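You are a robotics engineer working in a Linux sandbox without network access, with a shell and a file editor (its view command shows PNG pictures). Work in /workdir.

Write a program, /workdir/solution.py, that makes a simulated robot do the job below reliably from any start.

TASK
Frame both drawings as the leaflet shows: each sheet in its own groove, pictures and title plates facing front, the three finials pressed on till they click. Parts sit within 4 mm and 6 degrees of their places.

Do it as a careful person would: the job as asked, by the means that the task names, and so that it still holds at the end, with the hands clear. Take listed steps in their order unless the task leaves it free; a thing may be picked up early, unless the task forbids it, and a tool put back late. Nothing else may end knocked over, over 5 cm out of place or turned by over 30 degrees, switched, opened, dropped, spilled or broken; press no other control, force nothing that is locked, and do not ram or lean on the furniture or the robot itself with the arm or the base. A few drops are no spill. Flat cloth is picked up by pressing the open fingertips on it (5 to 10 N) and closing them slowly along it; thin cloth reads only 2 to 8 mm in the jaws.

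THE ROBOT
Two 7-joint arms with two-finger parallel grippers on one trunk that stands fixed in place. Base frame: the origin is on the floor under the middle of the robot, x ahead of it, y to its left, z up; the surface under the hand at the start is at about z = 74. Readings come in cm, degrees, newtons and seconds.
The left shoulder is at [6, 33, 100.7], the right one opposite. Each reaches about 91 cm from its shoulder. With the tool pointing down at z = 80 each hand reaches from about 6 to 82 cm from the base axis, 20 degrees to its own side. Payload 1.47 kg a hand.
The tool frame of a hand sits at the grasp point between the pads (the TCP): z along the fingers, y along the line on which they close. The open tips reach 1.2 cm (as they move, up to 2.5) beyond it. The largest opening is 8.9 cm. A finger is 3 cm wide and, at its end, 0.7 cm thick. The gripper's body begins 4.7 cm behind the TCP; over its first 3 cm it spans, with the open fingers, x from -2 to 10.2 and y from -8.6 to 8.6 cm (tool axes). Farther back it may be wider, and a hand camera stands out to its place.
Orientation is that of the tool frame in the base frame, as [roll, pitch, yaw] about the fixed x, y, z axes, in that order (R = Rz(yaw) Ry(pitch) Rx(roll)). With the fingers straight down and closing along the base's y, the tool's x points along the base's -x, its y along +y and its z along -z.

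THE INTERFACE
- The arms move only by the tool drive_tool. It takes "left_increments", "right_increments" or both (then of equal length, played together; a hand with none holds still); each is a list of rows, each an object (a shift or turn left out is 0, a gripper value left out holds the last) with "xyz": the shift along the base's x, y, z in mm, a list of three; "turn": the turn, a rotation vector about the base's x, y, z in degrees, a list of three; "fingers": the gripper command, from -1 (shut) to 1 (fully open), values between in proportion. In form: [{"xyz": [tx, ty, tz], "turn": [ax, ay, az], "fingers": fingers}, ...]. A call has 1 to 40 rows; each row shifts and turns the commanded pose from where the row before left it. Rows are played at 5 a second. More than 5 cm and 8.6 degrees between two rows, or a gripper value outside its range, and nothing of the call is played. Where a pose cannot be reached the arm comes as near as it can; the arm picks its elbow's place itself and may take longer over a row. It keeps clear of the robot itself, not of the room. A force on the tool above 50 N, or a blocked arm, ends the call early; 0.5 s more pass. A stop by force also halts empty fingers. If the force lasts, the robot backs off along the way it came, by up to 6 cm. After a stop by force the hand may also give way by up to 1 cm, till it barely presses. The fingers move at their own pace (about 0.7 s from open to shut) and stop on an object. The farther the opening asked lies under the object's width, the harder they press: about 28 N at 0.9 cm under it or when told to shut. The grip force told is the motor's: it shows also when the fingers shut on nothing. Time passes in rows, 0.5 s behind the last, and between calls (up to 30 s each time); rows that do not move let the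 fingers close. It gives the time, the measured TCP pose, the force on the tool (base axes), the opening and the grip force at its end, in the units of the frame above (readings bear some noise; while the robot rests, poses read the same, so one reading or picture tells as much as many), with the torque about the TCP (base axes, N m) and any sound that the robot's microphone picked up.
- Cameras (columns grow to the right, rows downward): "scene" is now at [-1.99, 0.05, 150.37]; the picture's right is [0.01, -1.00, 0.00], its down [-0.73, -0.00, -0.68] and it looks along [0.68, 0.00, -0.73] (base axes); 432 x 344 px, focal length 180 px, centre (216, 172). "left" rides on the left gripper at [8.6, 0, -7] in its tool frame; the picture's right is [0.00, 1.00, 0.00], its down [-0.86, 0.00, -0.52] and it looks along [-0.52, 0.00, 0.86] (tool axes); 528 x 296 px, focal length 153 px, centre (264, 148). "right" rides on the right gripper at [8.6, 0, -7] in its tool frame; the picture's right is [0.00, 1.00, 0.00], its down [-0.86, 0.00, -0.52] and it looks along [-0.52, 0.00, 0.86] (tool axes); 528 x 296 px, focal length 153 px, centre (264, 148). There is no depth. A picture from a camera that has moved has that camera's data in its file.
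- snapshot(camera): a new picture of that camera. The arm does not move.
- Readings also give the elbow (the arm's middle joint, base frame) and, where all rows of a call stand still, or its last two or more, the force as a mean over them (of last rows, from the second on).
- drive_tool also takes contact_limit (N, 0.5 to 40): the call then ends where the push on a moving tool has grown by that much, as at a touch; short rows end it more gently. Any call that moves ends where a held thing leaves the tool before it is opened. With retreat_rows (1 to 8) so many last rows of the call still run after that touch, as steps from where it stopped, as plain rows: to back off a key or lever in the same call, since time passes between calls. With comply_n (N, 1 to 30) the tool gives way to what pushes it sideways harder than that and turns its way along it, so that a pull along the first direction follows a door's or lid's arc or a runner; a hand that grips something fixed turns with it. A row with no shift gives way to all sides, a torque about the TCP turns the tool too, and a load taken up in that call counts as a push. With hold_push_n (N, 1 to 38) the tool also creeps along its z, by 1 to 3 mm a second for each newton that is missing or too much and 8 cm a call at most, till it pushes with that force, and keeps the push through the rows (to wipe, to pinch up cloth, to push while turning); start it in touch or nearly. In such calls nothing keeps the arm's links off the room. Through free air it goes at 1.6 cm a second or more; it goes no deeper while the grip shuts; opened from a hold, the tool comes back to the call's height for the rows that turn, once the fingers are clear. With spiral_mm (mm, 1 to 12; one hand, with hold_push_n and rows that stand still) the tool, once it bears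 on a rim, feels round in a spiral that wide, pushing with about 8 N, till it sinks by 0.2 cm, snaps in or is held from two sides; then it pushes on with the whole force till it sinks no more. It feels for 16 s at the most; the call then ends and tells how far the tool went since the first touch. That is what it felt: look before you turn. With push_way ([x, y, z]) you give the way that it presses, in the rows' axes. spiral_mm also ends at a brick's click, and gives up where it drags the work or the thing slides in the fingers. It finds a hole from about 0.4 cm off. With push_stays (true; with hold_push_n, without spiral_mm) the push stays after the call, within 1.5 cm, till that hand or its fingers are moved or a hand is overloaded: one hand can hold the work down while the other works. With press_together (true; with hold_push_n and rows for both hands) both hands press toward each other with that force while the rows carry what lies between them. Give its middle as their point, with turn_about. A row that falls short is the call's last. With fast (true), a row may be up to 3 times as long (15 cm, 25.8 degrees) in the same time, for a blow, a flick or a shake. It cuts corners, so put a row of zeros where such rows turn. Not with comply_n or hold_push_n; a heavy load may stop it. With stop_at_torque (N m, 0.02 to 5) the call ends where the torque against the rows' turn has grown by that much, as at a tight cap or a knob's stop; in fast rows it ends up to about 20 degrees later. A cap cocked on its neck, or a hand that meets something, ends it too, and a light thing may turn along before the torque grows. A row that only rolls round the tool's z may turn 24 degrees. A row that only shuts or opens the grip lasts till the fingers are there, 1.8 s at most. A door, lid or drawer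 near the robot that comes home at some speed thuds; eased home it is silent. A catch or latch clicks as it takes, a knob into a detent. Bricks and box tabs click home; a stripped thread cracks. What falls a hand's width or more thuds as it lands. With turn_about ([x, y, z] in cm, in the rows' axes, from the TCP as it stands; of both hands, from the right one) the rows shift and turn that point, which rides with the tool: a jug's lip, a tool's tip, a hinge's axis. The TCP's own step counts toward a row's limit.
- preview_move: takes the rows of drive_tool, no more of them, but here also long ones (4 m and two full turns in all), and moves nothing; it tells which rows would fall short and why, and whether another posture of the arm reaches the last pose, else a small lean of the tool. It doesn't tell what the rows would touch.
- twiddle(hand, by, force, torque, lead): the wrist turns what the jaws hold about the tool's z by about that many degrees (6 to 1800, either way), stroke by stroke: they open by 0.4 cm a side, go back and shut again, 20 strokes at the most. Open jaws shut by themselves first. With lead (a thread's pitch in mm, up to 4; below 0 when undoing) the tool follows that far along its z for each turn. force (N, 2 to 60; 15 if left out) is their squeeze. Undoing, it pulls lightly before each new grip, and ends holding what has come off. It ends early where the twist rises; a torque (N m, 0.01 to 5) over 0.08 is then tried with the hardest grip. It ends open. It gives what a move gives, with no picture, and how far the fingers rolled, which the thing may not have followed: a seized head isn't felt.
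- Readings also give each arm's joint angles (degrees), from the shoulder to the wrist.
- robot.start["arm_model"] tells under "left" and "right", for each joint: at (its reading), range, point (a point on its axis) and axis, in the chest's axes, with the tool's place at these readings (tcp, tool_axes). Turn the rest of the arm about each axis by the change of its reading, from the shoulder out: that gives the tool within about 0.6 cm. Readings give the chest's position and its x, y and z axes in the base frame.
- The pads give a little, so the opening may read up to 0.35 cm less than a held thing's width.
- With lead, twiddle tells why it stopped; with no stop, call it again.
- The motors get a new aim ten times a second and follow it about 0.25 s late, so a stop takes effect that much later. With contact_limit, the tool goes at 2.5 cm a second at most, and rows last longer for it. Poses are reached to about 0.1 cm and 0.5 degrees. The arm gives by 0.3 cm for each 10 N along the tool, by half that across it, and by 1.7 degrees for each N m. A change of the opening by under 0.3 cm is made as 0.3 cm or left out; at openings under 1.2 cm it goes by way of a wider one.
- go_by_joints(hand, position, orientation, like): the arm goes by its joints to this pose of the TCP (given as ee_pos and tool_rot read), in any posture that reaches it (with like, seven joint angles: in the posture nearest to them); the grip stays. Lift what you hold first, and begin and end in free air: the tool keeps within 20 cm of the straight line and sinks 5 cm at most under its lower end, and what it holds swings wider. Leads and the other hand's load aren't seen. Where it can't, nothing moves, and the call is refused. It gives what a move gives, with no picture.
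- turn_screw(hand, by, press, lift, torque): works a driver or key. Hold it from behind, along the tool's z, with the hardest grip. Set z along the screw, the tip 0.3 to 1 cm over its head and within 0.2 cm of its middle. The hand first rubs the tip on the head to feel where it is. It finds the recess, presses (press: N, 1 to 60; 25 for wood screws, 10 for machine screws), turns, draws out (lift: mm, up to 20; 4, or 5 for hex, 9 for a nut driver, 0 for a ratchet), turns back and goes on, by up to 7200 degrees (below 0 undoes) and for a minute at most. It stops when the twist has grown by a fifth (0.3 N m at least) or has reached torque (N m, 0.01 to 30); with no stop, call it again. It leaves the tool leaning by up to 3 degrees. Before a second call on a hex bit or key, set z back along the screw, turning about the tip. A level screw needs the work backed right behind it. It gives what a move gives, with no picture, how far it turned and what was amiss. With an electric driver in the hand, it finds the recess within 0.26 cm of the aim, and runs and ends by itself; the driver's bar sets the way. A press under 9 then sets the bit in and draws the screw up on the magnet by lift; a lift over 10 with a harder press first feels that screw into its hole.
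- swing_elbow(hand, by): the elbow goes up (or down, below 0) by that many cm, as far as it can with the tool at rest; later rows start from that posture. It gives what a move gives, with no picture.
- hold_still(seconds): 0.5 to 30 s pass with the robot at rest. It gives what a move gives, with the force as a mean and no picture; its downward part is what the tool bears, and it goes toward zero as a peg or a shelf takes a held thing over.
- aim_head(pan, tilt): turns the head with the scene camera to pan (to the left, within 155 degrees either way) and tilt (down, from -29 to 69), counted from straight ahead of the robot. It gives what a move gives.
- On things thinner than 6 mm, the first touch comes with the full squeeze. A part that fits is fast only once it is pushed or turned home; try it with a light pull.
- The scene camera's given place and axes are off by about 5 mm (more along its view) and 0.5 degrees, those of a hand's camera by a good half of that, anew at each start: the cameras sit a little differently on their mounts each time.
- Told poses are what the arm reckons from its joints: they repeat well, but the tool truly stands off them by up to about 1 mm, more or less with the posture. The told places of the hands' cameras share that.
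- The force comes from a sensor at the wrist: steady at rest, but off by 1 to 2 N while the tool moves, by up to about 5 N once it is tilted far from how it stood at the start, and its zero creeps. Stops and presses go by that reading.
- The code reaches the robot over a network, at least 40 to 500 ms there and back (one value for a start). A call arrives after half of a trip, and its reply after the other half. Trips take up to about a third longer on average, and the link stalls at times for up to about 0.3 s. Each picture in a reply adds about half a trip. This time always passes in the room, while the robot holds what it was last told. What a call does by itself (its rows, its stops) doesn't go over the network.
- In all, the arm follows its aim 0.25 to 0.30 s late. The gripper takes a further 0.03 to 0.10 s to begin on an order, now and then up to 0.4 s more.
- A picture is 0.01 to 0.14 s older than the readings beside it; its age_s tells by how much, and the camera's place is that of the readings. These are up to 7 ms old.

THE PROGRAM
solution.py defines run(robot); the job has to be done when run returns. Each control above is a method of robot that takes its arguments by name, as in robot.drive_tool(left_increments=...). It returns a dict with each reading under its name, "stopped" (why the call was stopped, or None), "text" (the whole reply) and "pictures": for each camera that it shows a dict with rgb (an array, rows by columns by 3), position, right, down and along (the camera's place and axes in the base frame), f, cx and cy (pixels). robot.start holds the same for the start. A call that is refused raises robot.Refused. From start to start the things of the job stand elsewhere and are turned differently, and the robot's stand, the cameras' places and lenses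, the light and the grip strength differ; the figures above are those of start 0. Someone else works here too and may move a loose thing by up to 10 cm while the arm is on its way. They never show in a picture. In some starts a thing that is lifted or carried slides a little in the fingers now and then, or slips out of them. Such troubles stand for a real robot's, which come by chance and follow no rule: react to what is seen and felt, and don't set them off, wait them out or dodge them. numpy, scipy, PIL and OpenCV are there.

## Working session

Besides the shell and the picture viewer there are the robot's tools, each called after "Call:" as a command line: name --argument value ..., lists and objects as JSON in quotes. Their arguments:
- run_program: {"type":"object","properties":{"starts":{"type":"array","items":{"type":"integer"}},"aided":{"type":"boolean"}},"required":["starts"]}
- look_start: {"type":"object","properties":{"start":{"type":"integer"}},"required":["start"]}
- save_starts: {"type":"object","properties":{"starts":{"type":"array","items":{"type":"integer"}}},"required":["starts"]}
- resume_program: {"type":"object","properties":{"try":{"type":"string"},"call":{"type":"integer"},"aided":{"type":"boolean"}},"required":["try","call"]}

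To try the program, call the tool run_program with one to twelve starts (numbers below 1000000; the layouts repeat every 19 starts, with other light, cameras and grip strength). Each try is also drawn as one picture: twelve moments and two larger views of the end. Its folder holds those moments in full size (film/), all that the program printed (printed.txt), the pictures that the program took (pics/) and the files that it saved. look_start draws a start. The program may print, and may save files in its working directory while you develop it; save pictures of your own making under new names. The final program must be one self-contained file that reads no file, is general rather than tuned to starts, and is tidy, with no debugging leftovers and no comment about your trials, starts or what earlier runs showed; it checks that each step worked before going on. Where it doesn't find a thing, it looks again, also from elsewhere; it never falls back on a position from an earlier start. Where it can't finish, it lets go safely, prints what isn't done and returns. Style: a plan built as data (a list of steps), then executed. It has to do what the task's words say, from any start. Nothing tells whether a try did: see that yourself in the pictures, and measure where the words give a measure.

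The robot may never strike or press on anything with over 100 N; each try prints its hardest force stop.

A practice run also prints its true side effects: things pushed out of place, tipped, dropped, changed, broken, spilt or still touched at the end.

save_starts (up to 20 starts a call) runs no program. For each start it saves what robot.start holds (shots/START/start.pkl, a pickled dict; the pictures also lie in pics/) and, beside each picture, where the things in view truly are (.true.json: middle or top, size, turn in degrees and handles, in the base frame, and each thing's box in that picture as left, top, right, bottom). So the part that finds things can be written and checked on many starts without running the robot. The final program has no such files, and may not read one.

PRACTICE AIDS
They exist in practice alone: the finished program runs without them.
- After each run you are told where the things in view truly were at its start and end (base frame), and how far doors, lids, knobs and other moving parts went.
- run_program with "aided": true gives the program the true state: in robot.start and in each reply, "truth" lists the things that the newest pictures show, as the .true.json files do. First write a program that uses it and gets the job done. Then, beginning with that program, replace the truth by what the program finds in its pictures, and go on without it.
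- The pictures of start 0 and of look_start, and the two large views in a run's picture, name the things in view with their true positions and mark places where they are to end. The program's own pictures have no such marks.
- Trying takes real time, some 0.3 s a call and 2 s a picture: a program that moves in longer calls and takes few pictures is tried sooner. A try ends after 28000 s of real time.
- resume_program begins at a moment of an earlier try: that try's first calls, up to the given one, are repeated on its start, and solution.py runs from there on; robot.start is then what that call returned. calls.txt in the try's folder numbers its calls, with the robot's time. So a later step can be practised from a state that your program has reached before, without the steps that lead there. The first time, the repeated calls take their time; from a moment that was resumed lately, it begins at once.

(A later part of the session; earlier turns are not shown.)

```bash
cd /workdir && cat src/e_hunt.py src/f_parts.py src/g_shop.py
```

```text
# ---------------------------------------------------------------------------- searching by colour

KINDRED = {"walnut": ("walnut", "board"), "board": ("walnut", "board")}


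class Evidence:
    """What some views say for (up to 1) and against (down to -1) a thing of one colour being at a point."""

    def __init__(self, views, colour, others):
        self.views, self.maps = views, []
        for view in views:
            like = view.likeness(colour)
            screened = view.cover([thing for thing in others if thing.shape.colours[0] not in ("beech", "glass")])
            verdict = np.where(screened, like, 2 * like - 1)
            verdict[view.cover(others, KINDRED.get(colour, (colour,))) | view.cover(view.screens)] = 0
            self.maps.append(verdict.astype(np.float32))

    def at(self, points):
        total, count = np.zeros(points.shape[:-1]), 0.3
        for view, verdict in zip(self.views, self.maps):
            pixels, depth = view.project(points)
            columns, rows = np.moveaxis(np.clip(pixels, 0, view.size - 1).astype(int), -1, 0)
            said = np.where(view.shows(pixels, depth, 0), verdict[rows, columns], 0)
            total, count = total + said, count + np.abs(said)
        return total / np.maximum(count, 0.6 * min(len(self.views), 4))

    def on(self, points, poses):
        """The mean verdict on the points of a shape at each of many poses."""
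        return self.at(points @ poses[:, :3, :3].transpose(0, 2, 1) + poses[:, None, :3, 3]).mean(axis=1)

    def of(self, shape, poses):
        """The verdict on a shape at each of many poses. A flat one also has to end where its colour ends."""
        return self.on(shape.filling, poses) - (0.5 * self.on(shape.halo, poses) if shape.flat else 0)

    def overlap(self, thing):
        """From 0 to 1, how well a placed shape's outline and the patch of its colour around it agree."""
        hits, faults = 0.0, 0.1
        for view, verdict in zip(self.views, self.maps):
            scale = view.focal / max(view.project(apply(thing.pose, thing.shape.middle))[1], 5.0)
            inner, edge, near = (view.cover([thing], thing.shape.colours[:1], rim) for rim in (0, 1, 2 + int(1.2 * scale)))
            hits += verdict[inner].clip(0).sum() / scale ** 2
            faults += (verdict[near & ~edge].clip(0).sum() - verdict[inner].clip(None, 0).sum()) / scale ** 2
        return hits / (hits + faults)

    def improve(self, shape, start, spread):
        """A pose near `start` with a better verdict; `spread` is along and about the base's axes."""
        random, best = np.random.default_rng(0), start
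        for scale in (1.0, 0.8, 0.6, 0.4, 0.3):
            steps = random.normal(size=(80, 6)) * spread * scale
            steps[0] = 0
            about = pose(apply(best, shape.middle))
            tries = about @ twist(steps) @ inverse(about) @ best
            best = about @ twist(steps[np.argsort(-self.of(shape, tries))[:6]].mean(axis=0)) @ inverse(about) @ best
        return best

    def sweep(self, shape, rests, spots, count, yaws=range(0, 360, 12)):
        """The best few poses of a shape that rests in one of these ways on one of these spots."""
        poses = []
        for rest in rests:
            lowest = apply(rest, shape.corners - shape.middle)[:, 2].min()
            middles = spots - lowest * Z
            verdicts = self.at(middles[:, None] + shape.radius / 6 * np.vstack([np.eye(3)[:2], -np.eye(3)[:2]])).mean(axis=1)
            middles = middles[np.argsort(-verdicts + 1e-3 * np.random.default_rng(0).random(len(spots)))[:600]]
            for yaw in yaws:
                some = np.repeat([spin(Z, yaw) @ rest @ pose(-shape.middle)], len(middles), axis=0)
                some[:, :3, 3] += middles
                poses.append(some)
        return self.choose(shape, np.concatenate(poses), count)

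    def scatter(self, shape, spots, count):
        """The best few of many poses, turned at random, that pass through places of the shape's colour over these spots."""
        random = np.random.default_rng(0)
        places = (spots[:, None] + np.arange(0.3, 20, 1.2)[:, None] * Z).reshape(-1, 3)
        places = places[np.argsort(-self.at(places) + 0.1 * random.random(len(places)))[:400]]
        poses = twist(np.c_[random.choice(places, 8000), Rotation.random(8000, random_state=0).as_rotvec(degrees=True)])
        return self.choose(shape, poses @ twist(np.c_[-random.choice(shape.filling, 8000), np.zeros((8000, 3))]), count)

    def choose(self, shape, poses, count):
        """The best few of these poses that differ from each other."""
        poses = poses[np.argsort(-self.of(shape, poses))[:3000]]
        found = []
        while len(poses) and len(found) < count:
            found.append(poses[0])
            far = np.linalg.norm(poses[:, :3, 3] - poses[0, :3, 3], axis=1) > shape.radius / 2
            poses = poses[far | (np.einsum("nij,ij->n", poses[:, :3, :3], poses[0, :3, :3]) < 2.4)]
        return found


# ---------------------------------------------------------------------------- the parts of the frame

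Hold = namedtuple("Hold", "tool width opening cost")

# alike: turns of the shape that change nothing
# rests: the ways in which it can stand or lie; stops: the ways in which it may be put down to be taken anew
# mouth: its height over its seat as it first enters; inside: the height under which it is safely in
# play: how far it may be off in x and y as it enters; wobble: how far it may lean in its rack
Kind = namedtuple("Kind", "name shape alike rests stops holds mouth inside play wobble", defaults=[0.4])


def holds(points, closings, angles, bites):
    """All ways to take a shape, as tool poses in its frame, each with what speaks against it.

    A point is (place, cost), a closing (axis, width, opening, cost) and a bite (how far the tips
    go past the point, how far the point lies off the middle of the pads, cost).
    """
    result = []
    for (point, a), (axis, width, opening, b), angle, (past, off, c), side in itertools.product(
            points, closings, angles, bites, (1, -1)):
        way = apply(spin(axis, angle), -Z)
        tool = frame(point, way, np.cross(side * axis, way)) @ shift(-off, 0, past - tip_reach(width))
        result.append(Hold(tool, width, opening, a + b + c))
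    return sorted(result, key=lambda hold: hold.cost)


def both_ways(*values):
    return sorted({sign * value for value in values for sign in (1, -1)})


def all_round(*rests):
    return [spin(Z, yaw) @ rest for rest in rests for yaw in range(0, 360, 45)]


HALF_TURN = spin(Z, 180)
CORNER_BITES = [(0.75, off, 4) for off in both_ways(0.75)] + [(0.55, off, 7) for off in both_ways(0.95)]
POST_HOLDS = holds([(z * Z, cost) for z, cost in ((11.2, 0), (9.5, 4), (6.8, 8), (4.0, 12), (1.5, 16), (0.6, 20))],
                   [(Y, 3.0, 5.2, 0), (X, 2.2, 4.4, 6), (Y, 3.0, 3.9, 8), (X, 2.2, 3.1, 14)],
                   both_ways(0, 30, 45, 60, 90, 120), [(2.0, 0, 0), (0.8, 0, 3)] + CORNER_BITES)
POST_RESTS = [SAME, spin(X, 90), spin(Y, 90)]
SHEET_CLOSINGS = [(Y, SHEET_THICKNESS, 2.2, 0), (Y, SHEET_THICKNESS, 4.4, 10)]
SHEET_HOLDS = (holds([(12.0 * Z, 0)], SHEET_CLOSINGS, both_ways(0, 15), [(1.5, 0, 0)])
               + holds([((4.0, 0, 12.1), 20)], SHEET_CLOSINGS, (40,), [(1.5, 0, 0)])
               + holds([((-4.0, 0, 12.1), 20)], SHEET_CLOSINGS, (-40,), [(1.5, 0, 0)]))
PLATE_HOLDS = holds([(0.9 * Z, 0)], [(X, 5.6, 7.0, 0), (X, 5.6, 6.4, 8)], both_ways(0, 16, 22, 30, 40),
                    [(past, off, cost) for past, cost in ((0.55, 0), (0.4, 3)) for off in both_ways(0, 0.5)])
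FINIAL_HOLDS = holds([(2.14 * Z, 0)], [(Y, 1.9, 3.7, 0), (Y, 1.9, 2.8, 8)], both_ways(0, 30, 45, 60, 90),
                     [(1.7, 0, 0), (0.7, 0, 3)] + CORNER_BITES)
RAIL_HOLDS = holds([((x, 0, 0.6), abs(x) * 3) for x in both_ways(0, 4)], [(Y, 3.2, 5.2, 0), (Y, 3.2, 4.2, 8)],
                   both_ways(0, 20), [(1.15, 0, 0), (0.35, 0, 12)])


def post_kind(name, alike):
    return Kind(name, POST, alike, POST_RESTS, all_round(spin(Y, 90), spin(Y, -90), spin(X, 90)), POST_HOLDS, 1.5, 0.95, (0.15, 0.15))


def sheet_kind(name, shape, alike):
    return Kind(name, shape, alike, [spin(X, 90), SAME, spin(Y, 90)], [], SHEET_HOLDS, POST_HEIGHT, 9.0, (0.2, 0.14))


def plate_kind(colour):
    return Kind("plate", title_plate(colour), [SAME], [spin(X, 90), SAME], [], PLATE_HOLDS, 1.0, 0.65, (0.13, 0.11), 3.0)


END_POST, MIDDLE_POST = post_kind("end post", [SAME]), post_kind("middle post", [SAME, HALF_TURN])
BACKING, PANE = sheet_kind("backing", sheet("board"), [SAME]), sheet_kind("pane", sheet("glass"), [SAME])
POT, LEAF = sheet_kind("drawing", sheet("cream"), [SAME]), sheet_kind("drawing", sheet("blue"), [SAME])
MOUNT = sheet_kind("mount", window_mount(), [SAME])
TOP_RAIL = Kind("rail", RAIL, [SAME, HALF_TURN], [SAME, spin(X, 90)], all_round(SAME)[:4], RAIL_HOLDS,
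                PIN_HEIGHT, 1.3, (0.12, 0.12))
KNOB = Kind("finial", FINIAL, [spin(Z, a) for a in range(0, 360, 15)], [SAME, spin(Y, 85)],
            [SAME] + all_round(spin(Y, 85)), FINIAL_HOLDS, PIN_HEIGHT - RAIL_THICKNESS, 0.55, (0.12, 0.12))
SIGNS = {"left": 1, "right": -1}


class Part(Body):
    """A part with its home in the rack of one side and its seat on the plinth."""

    def __init__(self, name, kind, side, home, seat):
        super().__init__(name, kind.shape)
        self.kind, self.side, self.home, self.seat = kind, side, home, seat
        self.last_seen = self.gripped = self.doubt = self.carry = self.picture = None
        self.shunned, self.folds = [], np.empty((0, 3))

    @property
    def held(self):
        return isinstance(self.carrier, Hand)

    def take_up(self, carry, place, doubt):
        """Notes that it is gripped, with how far its place in the fingers may be off sideways and in its turn."""
        self.carrier, self.carry, self.place, self.gripped, self.doubt = carry.hand, carry, place, place, doubt
        self.folds = self.folds[:0]
        self.shunned.pop()

    def lose(self):
        self.last_seen, self.place, self.carrier = self.pose, None, None


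def ways_up(part, at):
    """The poses that a sheet may be taken to have; a plain one has no top."""
    return [at] if part.kind.name == "drawing" else [at, at @ shift(z=SHEET_HEIGHT) @ spin(Y, 180)]


def parts():
    """The kit, by name. In the racks all parts face the robot; the plinth's -x end is its left end."""
    kit = []

    def add(name, kind, side, home, seat, turn=0):
        home = shift(home[0], SIGNS[side] * home[1], home[2]) @ spin(Z, turn - 90)
        kit.append(Part(name, kind, side, home, pose(seat) @ spin(Z, turn)))

    top = POST_HEIGHT + RAIL_THICKNESS
    for side, sign in SIGNS.items():
        add(f"{side} post", END_POST, side, (2, -4, 0), (-sign * POST_PITCH, POST_LINE, 0), 90 - 90 * sign)
        add(f"{side} finial", KNOB, side, (-5, -4, 0), (-sign * POST_PITCH, POST_LINE, top))
        add(f"{side} title plate", plate_kind("gold" if sign > 0 else "silver"), side, (-10.5, -4, 0.2),
            (-sign * POST_PITCH / 2, PLATE_LINE, 0))
        for groove, kind in enumerate((BACKING, POT if sign > 0 else LEAF, MOUNT, PANE)):
            add(f"{side} {kind.name}", kind, side, (SHEET_SLOTS[kind.name], 6, -1.4),
                (-sign * POST_PITCH / 2, POST_LINE + (1.5 - groove) * GROOVE_PITCH, 0))
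    add("middle post", MIDDLE_POST, "left", (2, -9.8, 0), (0, POST_LINE, 0))
    add("middle finial", KNOB, "left", (-5, -9.8, 0), (0, POST_LINE, top))
    kit.append(Part("top rail", TOP_RAIL, "right", shift(0, 9.9, 0.8), shift(0, POST_LINE, POST_HEIGHT)))
    return {part.name: part for part in kit}


# ---------------------------------------------------------------------------- the workplace

RACK_TOP, PLINTH_TOP = TABLE + 1.8, TABLE + 2.4
TABLE_FRONT, TABLE_BACK, TABLE_SIDE = 23.0, 85.0, 64.0
FURNITURE = [Placed(Shape(("table", box(200, 200, -10, 0))), shift(TABLE_FRONT + 100, 0, TABLE)),
             Placed(Shape(("leaflet", box(20, 200, 0, 34))), shift(TABLE_BACK + 10, 0, TABLE))]


class Shop:
    """The robot and all that is known of the things around it."""

    def __init__(self, robot):
        self.link = Link(robot)
        self.hands = {side: Hand(self.link, side) for side in SIGNS}
        self.cameras = {name: Camera(name) for name in ("scene", *SIGNS)}
        self.plinth = Body("plinth", PLINTH)
        self.racks = {side: Body(f"{side} rack", rack(sign)) for side, sign in SIGNS.items()}
        self.parts, self.cloth = parts(), []

    @property
    def stands(self):
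        return [*self.racks.values(), self.plinth]

    def things(self, *but):
        return [body.placed for body in (*self.stands, *self.parts.values()) if body.known and body not in but]

    def carried_by(self, body):
        return [part for part in self.parts.values() if part.carrier is body]

    def other_hand(self, hand):
        return next(other for other in self.hands.values() if other is not hand)

    def obstacles(self, hand, *but):
        """What a hand has to keep clear of. The other hand is parked while it moves."""
        other = self.other_hand(hand)
        return Obstacles(self.things(*but) + FURNITURE + [Placed(gripper(FULL_OPENING), other.park)] + limbs(other.chain, other.rest))

    def hands_for(self, place):
        """Both hands, the one on the side of the place first."""
        middle = np.mean([body.pose[1, 3] for body in self.racks.values() if body.known] or 0)
        return sorted(self.hands.values(), key=lambda hand: hand.sign * (middle - place[1]))

    def look(self, name):
        picture = self.link.robot.snapshot(camera=name)["pictures"][name]
        screens = [Placed(gripper(round(hand.opening, 1)), hand.pose) for hand in self.hands.values()]
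        screens += [arm for hand in self.hands.values() if hand.side != name for arm in limbs(hand.chain, hand.joints)]
        view = View(self.cameras[name], picture, screens)
        if view.camera.white is None:
            view.balance()
        return view

    def ground(self, spots):
        """The spots, each at the height of the table or of the rack or plinth that stands there."""
        spots = np.array(spots, float)
        spots[:, 2] = TABLE
        for body in self.stands:
            if body.known:
                spots[body.shape.distance(apply(inverse(body.pose), spots + Z)) < 0, 2] = body.pose[2, 3]
        return spots

    def spots(self, pitch, about=None, within=None):
        """A grid over the table, or over the part of it near a place."""
        spots = corners(np.arange(TABLE_FRONT, TABLE_BACK, pitch), np.arange(-TABLE_SIDE, TABLE_SIDE, pitch), [TABLE])
        if about is not None:
            spots = spots[np.linalg.norm(spots[:, :2] - about[:2], axis=1) < within]
        return self.ground(spots)
```

```bash
cd /workdir && cat src/h_motion.py src/i_find.py
```

```text
# ---------------------------------------------------------------------------- getting about

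CEILING, ROOM, SLIDE = 116.0, 1.8, 2.4
HAND_CAMERA = pose((8.6, 0, -7)) @ spin(Y, -31) @ spin(Z, 90)


def crossings(start, goal):
    """Lists of poses that lead to the goal: turning the short way, and with a whole turn more either way."""
    yield [goal]
    for whole in sorted((-360, 360), key=lambda turn: turn * between(start, goal)[1][2]):
        shares = np.linspace(0, 1, 7)[1:]
        yield [pose(at[:3, 3], (spin(Z, whole * share) @ at)[:3, :3]) for share in shares for at in [blend(start, goal, share)]]


def routes(shop, hand, goal, opening):
    """Paths that rise, cross clear of everything and come down to the goal, each with the joints at its end."""
    load = shop.carried_by(hand)
    obstacles = shop.obstacles(hand, *load)
    fingers = gripper(round(max(opening, hand.opening), 1))

    def clear(tool):
        return obstacles.gap(fingers, tool) > ROOM and all(
            obstacles.gap(part.shape, moved(tool @ part.place, -sag * Z)) > 0.5 * ROOM for part in load for sag in (0, SLIDE))

    start, reach = hand.aim, hand.chain.within_reach
    for leap, which in itertools.product((40, 90), range(3)):
        for height in np.arange(min(start[2, 3], goal[2, 3]), CEILING, 2.0):
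            top, end = (at_height(at, max(at[2, 3], height)) for at in (start, goal))
            across = [reach(at) for at in [top] + stations(top, *list(crossings(top, end))[which])]
            if all(map(clear, across[::-1])):
                path = [reach(at) for at in stations(start, top)] + across[1:]
                path += [reach(at) for at in stations(end, goal)[:-1]] + [goal]
                joints = hand.chain.follow(path, hand.joints, leap)
                if joints is not None:
                    yield path, joints
                    break


def best_route(shop, hand, goal, opening=None, onward=()):
    """The first route that ends in a posture from which the way leads on through other poses, or None."""
    for path, joints in routes(shop, hand, goal, opening or 0.0):
        if hand.chain.follow(map(hand.chain.within_reach, stations(goal, *onward)), joints) is not None:
            return path
    return None


def travel(shop, hand, goal, opening=None, onward=()):
    """Goes to a pose in free air, by way of the park where the arm's posture does not lead there."""
    park(shop, shop.other_hand(hand))
    path = best_route(shop, hand, goal, opening, onward)
    if path is None:
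        park(shop, hand)
        path = best_route(shop, hand, goal, opening, onward) or best_route(shop, hand, goal, opening)
    if path is None:
        raise Trouble(f"the {hand.side} hand finds no way to {np.round(goal[:3, 3])}")
    if hand.move(*path, opening=opening, rest=1):
        raise Trouble(f"the {hand.side} hand was stopped on its way")
    way, turn = apart(hand.pose, goal)
    if way > 0.6 or turn > 2.5:
        hand.aim = hand.pose
        raise Trouble(f"the {hand.side} hand fell short of {np.round(goal[:3, 3])}")


def above(shop, hand, tool, opening):
    """The lowest pose over a tool pose at which the gripper has room all round."""
    obstacles = shop.obstacles(hand, *shop.carried_by(hand))
    rise = next((z for z in np.arange(3.0, 20.0) if obstacles.gap(gripper(opening), moved(tool, z * Z)) > ROOM + 0.2), 20.0)
    return hand.chain.within_reach(moved(tool, rise * Z))


def park(shop, hand):
    """Takes a hand out of the way and sets its posture right again."""
    if apart(hand.aim, hand.park)[0] > 1:
        top = at_height(hand.aim, hand.park[2, 3])
        plain = [*map(hand.chain.within_reach, stations(hand.aim, top)), pose(hand.park[:3, 3], top[:3, :3])]
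        if hand.move(*(best_route(shop, hand, hand.park) or plain)) or hand.pose[2, 3] < hand.park[2, 3] - 5:
            raise Trouble(f"the {hand.side} hand does not get out of the way")
    if np.abs(hand.joints - hand.rest).max() > 20 or apart(hand.pose, hand.aim)[0] > 1:
        hand.swing_home()


def postures(hand, tool, obstacles):
    """The joint angles in which an arm comes to a pose from its park, turning one way round or the other."""
    for way in itertools.islice(crossings(hand.park, moved(tool, 10 * Z)), 2):
        path = [*map(hand.chain.within_reach, stations(hand.park, *way, pace=12, sweep=24)), tool]
        joints = hand.chain.follow(path, hand.rest, leap=70)
        if joints is not None and (lean(tool) < 25 or min(obstacles.gap(*arm) for arm in limbs(hand.chain, joints)[1:]) > 0):
            yield joints


def discomfort(hand, tool, obstacles):
    """What speaks against the posture that a pose needs; None where the arm does not get there."""
    efforts = []
    for joints in postures(hand, tool, obstacles):
        efforts.append(strain(joints))
        if abs(joints[6]) < 150:
            break
    return min(efforts, default=None)


def viewpoint(shop, hand, body, used, distance):
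    """A tool pose from which the hand's camera sees a body well, and otherwise than from the used ones."""
    obstacles, others = shop.obstacles(hand), shop.things(body)
    points, choices = apply(body.pose, body.shape.filling), []
    for side, tilt, farther in itertools.product(range(0, 360, 30), (25, 0, -15), (0, 4, 9, 15)):
        tool = pointing_down((0, 0, 0), side, tilt)
        eye = tool @ HAND_CAMERA
        tool = moved(tool, body.middle - eye[:3, 3] - (distance + farther) * eye[:3, 2])
        if obstacles.gap(gripper(FULL_OPENING), tool) > ROOM + 0.2:
            eye = tool @ HAND_CAMERA
            again = max([eye[:3, 2] @ (at @ HAND_CAMERA)[:3, 2] for at in used], default=0.0)
            cost = 40 * screened(eye[:3, 3], points, others).mean() + 0.8 * farther + 50 * max(again - 0.6, 0)
            choices.append((cost + 0.02 * apart(hand.aim, tool)[1], tool))
    best = (np.inf, None)
    for cost, tool in sorted(choices, key=lambda choice: choice[0]):
        if cost > best[0]:
            break
        effort = discomfort(hand, tool, obstacles)
        if effort is not None and cost + effort < best[0]:
            best = (cost + effort, tool)
    return best[1]


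Grasp = namedtuple("Grasp", "cost tool floor")
Carry = namedtuple("Carry", "cost hand hold take leave stop", defaults=[None])
RISES = (0.0, 1.5, 3.0, 5.0, 8.0, 12.0)
MOST_LEAN = 62


class Stance:
    """A part at one pose, and how well a hand can hold it there. It may be let go `slack` above that pose."""

    def __init__(self, shop, hand, part, at, slack=0.0):
        self.hand, self.part, self.at, self.grasps = hand, part, at, {}
        self.obstacles, self.itself = shop.obstacles(hand, part), Obstacles([Placed(part.shape, at)])
        self.floors = np.linspace(0, slack, 12 if slack else 1)

    def tools(self, hold):
        return [tool for turn in self.part.kind.alike for tool in [self.at @ turn @ hold.tool] if lean(tool) < MOST_LEAN]

    def gap(self, hold, tool):
        return min(self.obstacles.gap(gripper(opening), tool) for opening in (hold.opening, hold.width))

    def failures(self, tool):
        """The cost of a grip that has failed before."""
        return 15 * sum(hand is self.hand and np.dot(apart(tool, bad), (1, 0.1)) < 1.2 for hand, bad in self.part.shunned)

    def objections(self, hold, tool):
        """The cost of leaning, of turning the hand, of a grip that has failed and of cloth between the fingers."""
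        pinched = np.abs(apply(inverse(tool), self.part.folds) - 0.7 * Z) < (1.7, hold.opening / 2 + 0.4, 2.1)
        return 0.25 * lean(tool) + 0.03 * apart(tool, self.hand.aim)[1] + self.failures(tool) + 8 * np.sqrt(pinched.all(axis=1).sum())

    def grasp(self, hold):
        """The best turn of a hold, with its cost and how near to its pose the tool can come."""
        key = (hold.tool.tobytes(), hold.opening)
        if key in self.grasps:
            return self.grasps[key]
        best = Grasp(np.inf, None, None)
        for cost, tool in sorted(((self.objections(hold, tool), tool) for tool in self.tools(hold)), key=lambda pair: pair[0]):
            if cost > best.cost or min(self.itself.gap(gripper(hold.opening), moved(tool, z * Z)) for z in RISES) < 0.05:
                continue
            floor = next((z for z in self.floors if self.gap(hold, moved(tool, z * Z)) > 0.12), None)
            if floor is None:
                continue
            gap = min(self.gap(hold, moved(tool, (floor + z) * Z)) for z in RISES[1:])
            effort = discomfort(self.hand, moved(tool, floor * Z), self.obstacles) if gap > 0.12 else None
            if effort is not None:
                best = min(best, Grasp(cost + effort + 20 * max(0.6 - gap, 0), tool, floor), key=lambda grasp: grasp.cost)
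        return self.grasps.setdefault(key, best)


def plan_carry(start, target, limit=np.inf):
    """The best way, cheaper than the limit, to carry a part from one stance to another; or None."""
    best = None
    for hold in start.part.kind.holds:
        if hold.cost < limit and target.tools(hold) and hold.cost + start.grasp(hold).cost < limit:
            cost = hold.cost + start.grasp(hold).cost + target.grasp(hold).cost
            if cost < limit:
                best, limit = Carry(cost, start.hand, hold, start.grasp(hold).tool, target.grasp(hold).tool), cost
    return best


# ---------------------------------------------------------------------------- finding parts

Sighting = namedtuple("Sighting", "pose merit")


def about_middle(shape, turn):
    return pose(shape.middle) @ turn @ pose(-shape.middle)


def underside(shape, at):
    return apply(at, shape.corners)[:, 2].min()


def settled(shop, part, at):
    """The pose, put right where the part nearly rests in one of its usual ways; else None."""
    up = at[2, :3]
    downs = [sign * rest[2, :3] for rest in part.kind.rests for sign in ((1,) if rest is SAME else (1, -1))]
    if part.kind is KNOB:
        downs = [Z, np.r_[np.sin(np.radians(85)) * unit(up[:2] + 1e-9), np.cos(np.radians(85))]]
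    nearest = max(downs, key=lambda way: way @ up)
    change = about_middle(part.shape, pose(axes=Rotation.align_vectors([up], [nearest])[0].as_matrix()))
    if np.linalg.norm(apply(change, part.shape.corners) - part.shape.corners, axis=1).max() > 0.8:
        return None
    at = at @ change
    ground = shop.ground(apply(at, part.shape.filling))[:, 2].max()
    gap = underside(part.shape, at) - ground
    return moved(at, -gap * Z) if abs(gap) < 0.7 else None


def sight(shop, part, views, evidence, start):
    """Fits a loose part to the views. Its merit, up to 1, tells how well edges and colour agree."""
    others, lever = shop.things(part), np.degrees(0.3 / part.shape.radius)

    def fitted(at, spread, bonus):
        fit = fit_edges([(part.shape, SAME)], at, spread, views, others, pose(apply(at, part.shape.middle)))
        edges = fit.share * fit.support / (fit.support + 2) * (apply(fit.pose, part.shape.middle)[0] < TABLE_BACK - 2)
        sunk = max(TABLE - 0.15 - underside(part.shape, fit.pose), 0)
        return Sighting(fit.pose, bonus - 0.3 * sunk + np.sqrt(edges * evidence.overlap(Placed(part.shape, fit.pose))))

    free = fitted(start, [0.3] * 3 + [2 * lever] * 3, 0.0)
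    rests = [settled(shop, part, at) for at in (free.pose, start)]
    resting = [fitted(at, [0.2, 0.2, 0.04, 0.2, 0.2, lever], 0.05) for at in rests if at is not None]
    return max([free] + resting, key=lambda seen: seen.merit)


def best_way_round(shop, part, views, evidence, at):
    """The best sighting near a pose, also with the part turned end for end and rolled over."""
    turns = [SAME] if at[2, 2] > 0.9 else [SAME, spin(at[2, :3] * (1, 1, 0), 180)]
    if part.shape.flat:
        turns = [SAME, spin(Y, 90)]
    rolls = [SAME, spin(Z, 90)] if part.shape is POST else [SAME]
    starts = [at @ about_middle(part.shape, turn @ roll) for turn in turns for roll in rolls]
    return max((sight(shop, part, views, evidence, start) for start in starts), key=lambda seen: seen.merit)


def hunt(shop, part, views, about=None, within=None):
    """The likeliest place of a loose part in the views, on the whole table or near a spot."""
    evidence, shape = Evidence(views, part.shape.colours[0], shop.things(part)), part.shape
    spots = shop.spots(min(1.0, shape.radius / 4), about, within)
    starts = [at for rest in part.kind.rests for at in evidence.sweep(shape, [rest], spots, 2)]
    tumble = np.r_[[shape.radius / 10] * 3, 8, 8, 8]
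    tumbled = evidence.sweep(shape, part.kind.rests, spots + 0.4 * shape.radius * Z, 1) + starts[::2]
    if shape.radius > 3:
        scattered = [evidence.improve(shape, at, 1.5 * tumble) for at in evidence.scatter(shape, spots, 16)]
        tumbled += evidence.choose(shape, np.array(scattered), 4)
    starts += [evidence.improve(shape, evidence.improve(shape, start, tumble), tumble / 2) for start in tumbled]
    best = max((sight(shop, part, views, evidence, start) for start in starts), key=lambda seen: seen.merit)
    return max(best, best_way_round(shop, part, views, evidence, best.pose), key=lambda seen: seen.merit)


def presence(shop, part, views, at):
    """How well the views show the part at a pose: above 0.45 if it is there."""
    others = shop.things(part)
    fit = fit_edges([(part.shape, SAME)], at, [0.08, 0.08, 0.05, 1.2, 0.3, 0.5], views, others)
    if COLOURS[part.shape.colours[0]].faint:
        return fit.share + 0.15
    return fit.share + 0.2 * Evidence(views, part.shape.colours[0], others).on(part.shape.filling, fit.pose[None])[0]


def pieces_of(shop, body):
    return [(body.shape, SAME)] + [(part.shape, part.place) for part in shop.carried_by(body) if part.kind is not PANE]


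def refit(shop, body, views, start, spread, about=None, focus=np.inf):
    """Fits a rack or the plinth, with all that stands in it."""
    return fit_edges(pieces_of(shop, body), start, spread, views, shop.things(body, *shop.carried_by(body)), about, focus)


def find_stand(shop, body, views, spots, yaws):
    """Looks for a rack or the plinth on these spots of the table; tells whether it is there."""
    evidence = Evidence(views, body.shape.colours[0], shop.things(body, *shop.carried_by(body)))
    top, starts = PLINTH_TOP if body is shop.plinth else RACK_TOP, []
    for found in evidence.sweep(body.shape, [SAME], spots, 3, yaws):
        if body is shop.plinth:
            found = evidence.improve(body.shape, levelled(found, top), np.array([1, 1, 0, 0, 0, 4]))
            starts += [found, found @ HALF_TURN]
        else:
            starts += [levelled(found, top) @ shift(x, y) for x in (-2, 0, 2) for y in (-2, 0, 2)]
    fits = [refit(shop, body, views, start, [1, 1, 0.1, 0.1, 0.1, 3]) for start in starts]
    fit = max(fits, key=lambda fit: fit.support * fit.share)
    if body.known:
        kept = refit(shop, body, views, body.pose, [0.2, 0.2, 0.1, 0.1, 0.1, 0.5])
        if kept.support * kept.share > 0.85 * fit.support * fit.share:
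            return True
    if fit.share > 0.55:
        body.put(levelled(fit.pose, top))
        body.complaints = 0
    return fit.share > 0.55


def find_stands(shop):
    """Finds racks and plinth with the scene camera, turning the head where one does not show."""
    missing = shop.stands
    for aim in (None, (0, 55), (20, 50), (-20, 50)):
        if aim is not None:
            shop.link.call("aim_head", pan=aim[0], tilt=aim[1])
        views, spots = [shop.look("scene")], shop.spots(1.0)
        spots[:, 2] = TABLE
        for body in list(missing):
            sign = next((SIGNS[side] for side, one in shop.racks.items() if one is body), 0)
            if find_stand(shop, body, views, spots[sign * spots[:, 1] >= 10 * abs(sign)], (0,) if sign else range(0, 180, 12)):
                missing.remove(body)
        if not missing:
            return views[0]
    raise Trouble(f"the {missing[0].name} is not to be seen")


def anchor(shop, body, view, spot):
    """Puts a rack or the plinth where a close view has it, most exactly near a spot. Raises if it has been moved."""
    start = levelled(body.pose, PLINTH_TOP if body is shop.plinth else RACK_TOP)
    about = pose(spot, start[:3, :3])
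    fit = refit(shop, body, [view], start, [0.2, 0.2, 0.015, 0.04, 0.04, 0.6], about)
    if fit.length < 25:
        return fit
    if fit.share < 0.56:
        wide = refit(shop, body, [view], start, [0.8, 0.8, 0.015, 0.04, 0.04, 3.0], about)
        fit = wide if wide.share > fit.share + 0.08 else fit
    if fit.share < 0.52 - 0.08 * body.complaints:
        body.complaints += 1
        raise Trouble(f"the {body.name} is not where it was")
    body.put(refit(shop, body, [view], fit.pose, [0.15, 0.15, 0.05, 0.15, 0.15, 0.3], about, focus=8).pose)
    return fit


def stripes(view, others, at):
    """How strongly the +x face of a post at this pose shows grooves; None where the view does not tell."""
    across = np.arange(-2, 2, 0.1) * GROOVE_PITCH
    points = apply(at, corners([1.1], across, np.arange(1.5, 12.6, 1.0))).reshape(len(across), -1, 3)
    pixels, depth = view.project(points)
    seen = view.shows(pixels, depth).all(axis=0) & ~view.hidden(points[::13].reshape(-1, 3), others).reshape(4, -1).any(axis=0)
    seen &= unit(view.pose[:3, 3] - points[20, 5]) @ at[:3, 0] > 0.3
    seen &= np.linalg.norm(pixels[-1] - pixels[0], axis=1) > 11
    if seen.sum() < 3:
        return None
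    lightness = view.sample(view.tints[0], pixels[:, seen])
    lightness -= np.polynomial.polynomial.polyvander(across, 1) @ np.polynomial.polynomial.polyfit(across, lightness, 1)
    return float(np.abs((lightness * np.exp(2j * np.pi * across / GROOVE_PITCH)[:, None]).mean()))


def grooves_turned(shop, part, views):
    """Whether an end post has its grooves on the other side than thought; None where the views do not tell."""
    faces = [[stripes(view, shop.things(part), part.pose @ turn) for view in views] for turn in (SAME, HALF_TURN)]
    front, back = (max((value for value in face if value is not None), default=None) for face in faces)
    if front is not None and back is not None:
        return back > front
    if front is not None or back is not None:
        return front < 0.025 if back is None else back > 0.025
    return None


def ink(shop, part, views, at):
    """How much darker than its paper the front of a drawing at this pose is, on a grid; NaN where no view shows it."""
    points = apply(at, corners(np.linspace(-4.2, 4.2, 15), [-SHEET_THICKNESS / 2], np.linspace(2, 12, 18)))
    total, count = np.zeros(len(points)), np.zeros(len(points))
    for view in views:
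        pixels, depth = view.project(points)
        seen = view.shows(pixels, depth) & ~view.hidden(points, shop.things(part))
        if unit(points.mean(axis=0) - view.pose[:3, 3]) @ at[:3, 1] > 0.35 and seen.mean() > 0.5:
            lightness = view.sample(cv2.GaussianBlur(view.tints[0], (0, 0), 0.3 * view.focal / depth.mean()), pixels)
            total, count = total + seen * (np.median(lightness[seen]) - lightness), count + seen
    return total / np.where(count > 0, count, np.nan)


def resemblance(shop, part, views, at):
    """From -0.5 to 0.5, how well the views show the drawing's picture on a sheet at this pose; 0 if they do not tell."""
    both = np.array([part.picture, ink(shop, part, views, at)])
    both = both[:, ~np.isnan(both).any(axis=0)]
    if both.shape[1] < 80:
        return 0.0
    (learnt, shared), (_, seen) = np.cov(both)
    return shared / np.sqrt(learnt * max(seen, 0.2 * learnt)) - 0.5


def right_way_round(shop, part, views, at, before):
    """Of the poses with the same outline, the one that is turned least from before, unless a picture says otherwise.
    A plain sheet has its top at its higher end."""
    def merit(turned):
        told = turned[2, 2] if part.picture is None else resemblance(shop, part, views, turned)
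        return told - 0.0005 * apart(turned, before)[1]

    turns = [SAME] + [about_middle(part.shape, spin(axis, 180)) for axis in (X, Y, Z) if part.shape.flat]
    return max((at @ turn for turn in turns), key=merit)


def lodge(shop, part):
    """Where a loose part stands just as in its home or its seat, it is taken to be there."""
    for carrier, place in ((shop.racks[part.side], part.home), (shop.plinth, part.seat)):
        there = carrier.pose @ place
        if np.linalg.norm(apply(there, part.shape.middle) - part.middle) < 0.35 and apart(there, part.pose)[1] < 6:
            part.put(there, carrier)


def folds_near(shop, part, views):
    """Points beside a part that the cloth on the table may take up."""
    outline = apply(part.pose, part.shape.corners)
    low, high = outline.min(axis=0) - 3, outline.max(axis=0) + 3
    points = corners(np.arange(low[0], high[0], 0.6), np.arange(low[1], high[1], 0.6), TABLE + np.arange(0.2, 5, 0.6))
    points = points[part.shape.distance(apply(inverse(part.pose), points)) > 0]
    return points[Evidence(views, "cloth", shop.things()).at(points) > 0.6]


def inspect(shop, part):
    """Looks at a loose part from several sides and notes how it lies; tells whether it was there."""
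    hand, views, used = shop.hands_for(part.middle)[0], [], []
    for count in range(1, 6):
        tool = viewpoint(shop, hand, part, used, 15 + 0.8 * part.shape.radius)
        if tool is None:
            break
        used.append(tool)
        try:
            travel(shop, hand, tool, FULL_OPENING)
        except Trouble:
            continue
        views.append(shop.look(hand.side))
        if len(views) >= 2:
            evidence = Evidence(views, part.shape.colours[0], shop.things(part))
            seen = best_way_round(shop, part, views, evidence, part.pose)
            if seen.merit < 0.72:
                seen = max(seen, hunt(shop, part, views, part.middle, 13), key=lambda one: one.merit)
            if seen.merit > 0.5:
                part.put(right_way_round(shop, part, views, seen.pose, part.pose))
                turned_over = grooves_turned(shop, part, views) if part.kind is END_POST else False
                if turned_over:
                    part.put(part.pose @ HALF_TURN)
                if turned_over is not None and seen.merit > 0.8 - 0.05 * count:
                    part.folds = folds_near(shop, part, views)
                    lodge(shop, part)
                    return True
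    return False


def overview(shop, hand, spot, sides=(0, 45, 90)):
    """Views of the table around a spot, from above and from aslant."""
    views = []
    for side in sides:
        tilt = 25 * max(1 - abs(side) / 75, 0)
        back = heading(side * hand.sign) * (2.5 - side / 14) - 9.5 * X
        goal = hand.chain.within_reach(pointing_down(np.r_[spot[:2], 100.0] + back, side * hand.sign, tilt))
        try:
            travel(shop, hand, above(shop, hand, moved(goal, -3 * Z), FULL_OPENING), FULL_OPENING)
            views.append(shop.look(hand.side))
        except Trouble:
            continue
    return views


def survey(shop):
    """Finds the racks, the plinth and the parts, and learns how the cameras sit on their mounts."""
    for hand in shop.hands.values():
        hand.swing_home()
    for part in shop.parts.values():
        part.place, part.carrier = part.home, shop.racks[part.side]
    scene, views = find_stands(shop), {}
    for side, hand in shop.hands.items():
        views[side] = [shop.look(side)] + overview(shop, hand, shop.racks[side].pose[:3, 3], (90, 45, 0, -60))
        park(shop, hand)
        if len(views[side]) < 4:
            raise Trouble(f"the {side} rack could not be looked over")
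        learn_mount(shop, views[side][1:], [shop.racks[side], shop.plinth])
    learn_mount(shop, [scene], shop.stands, trusted=True)
    spots = shop.spots(2.0) + Z
    blue = Evidence([scene] + views["left"] + views["right"], "cloth", shop.things()).at(spots) > 0.6
    shop.cloth = [Placed(TUFT, pose(spot)) for spot in spots[blue]]
    gone = [part for part in shop.parts.values() if presence(shop, part, views[part.side][1:], part.pose) < 0.45]
    for part in shop.parts.values():
        if part in gone:
            part.lose()
        elif part.kind.name == "drawing":
            part.picture = ink(shop, part, [scene], part.pose)
    for part in gone:
        seen = hunt(shop, part, views[part.side], part.last_seen[:3, 3], 14 + 2.5 * part.shape.radius)
        if seen.merit > 0.45:
            part.put(seen.pose)


def learn_mount(shop, views, bodies, trusted=False):
    """Calibrates the camera of these views on racks and plinth, whose places improve too unless they are trusted."""
    rough = [1.0, 1.0, 0.3, 0.3, 0.3, 1.5]
    for spread in (rough, [0.25, 0.25, 0.2, 0.3, 0.3, 0.5], [0.1, 0.1, 0.1, 0.15, 0.15, 0.15]):
        sightings = []
        for body in bodies:
            others = shop.things(body)
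            pieces = pieces_of(shop, body) if spread is rough else [(body.shape, SAME)]
            fits = [fit_edges(pieces, body.pose, spread, [view], others) for view in views]
            matches = [match for fit in fits if fit.share > 0.45 for match in fit.matches]
            sightings.append((body.pose, ARM_DOUBT if trusted else ON_TABLE, matches))
        for body, at in zip(bodies, calibrate(views[0].camera, sightings)):
            if not trusted:
                body.put(at)
```

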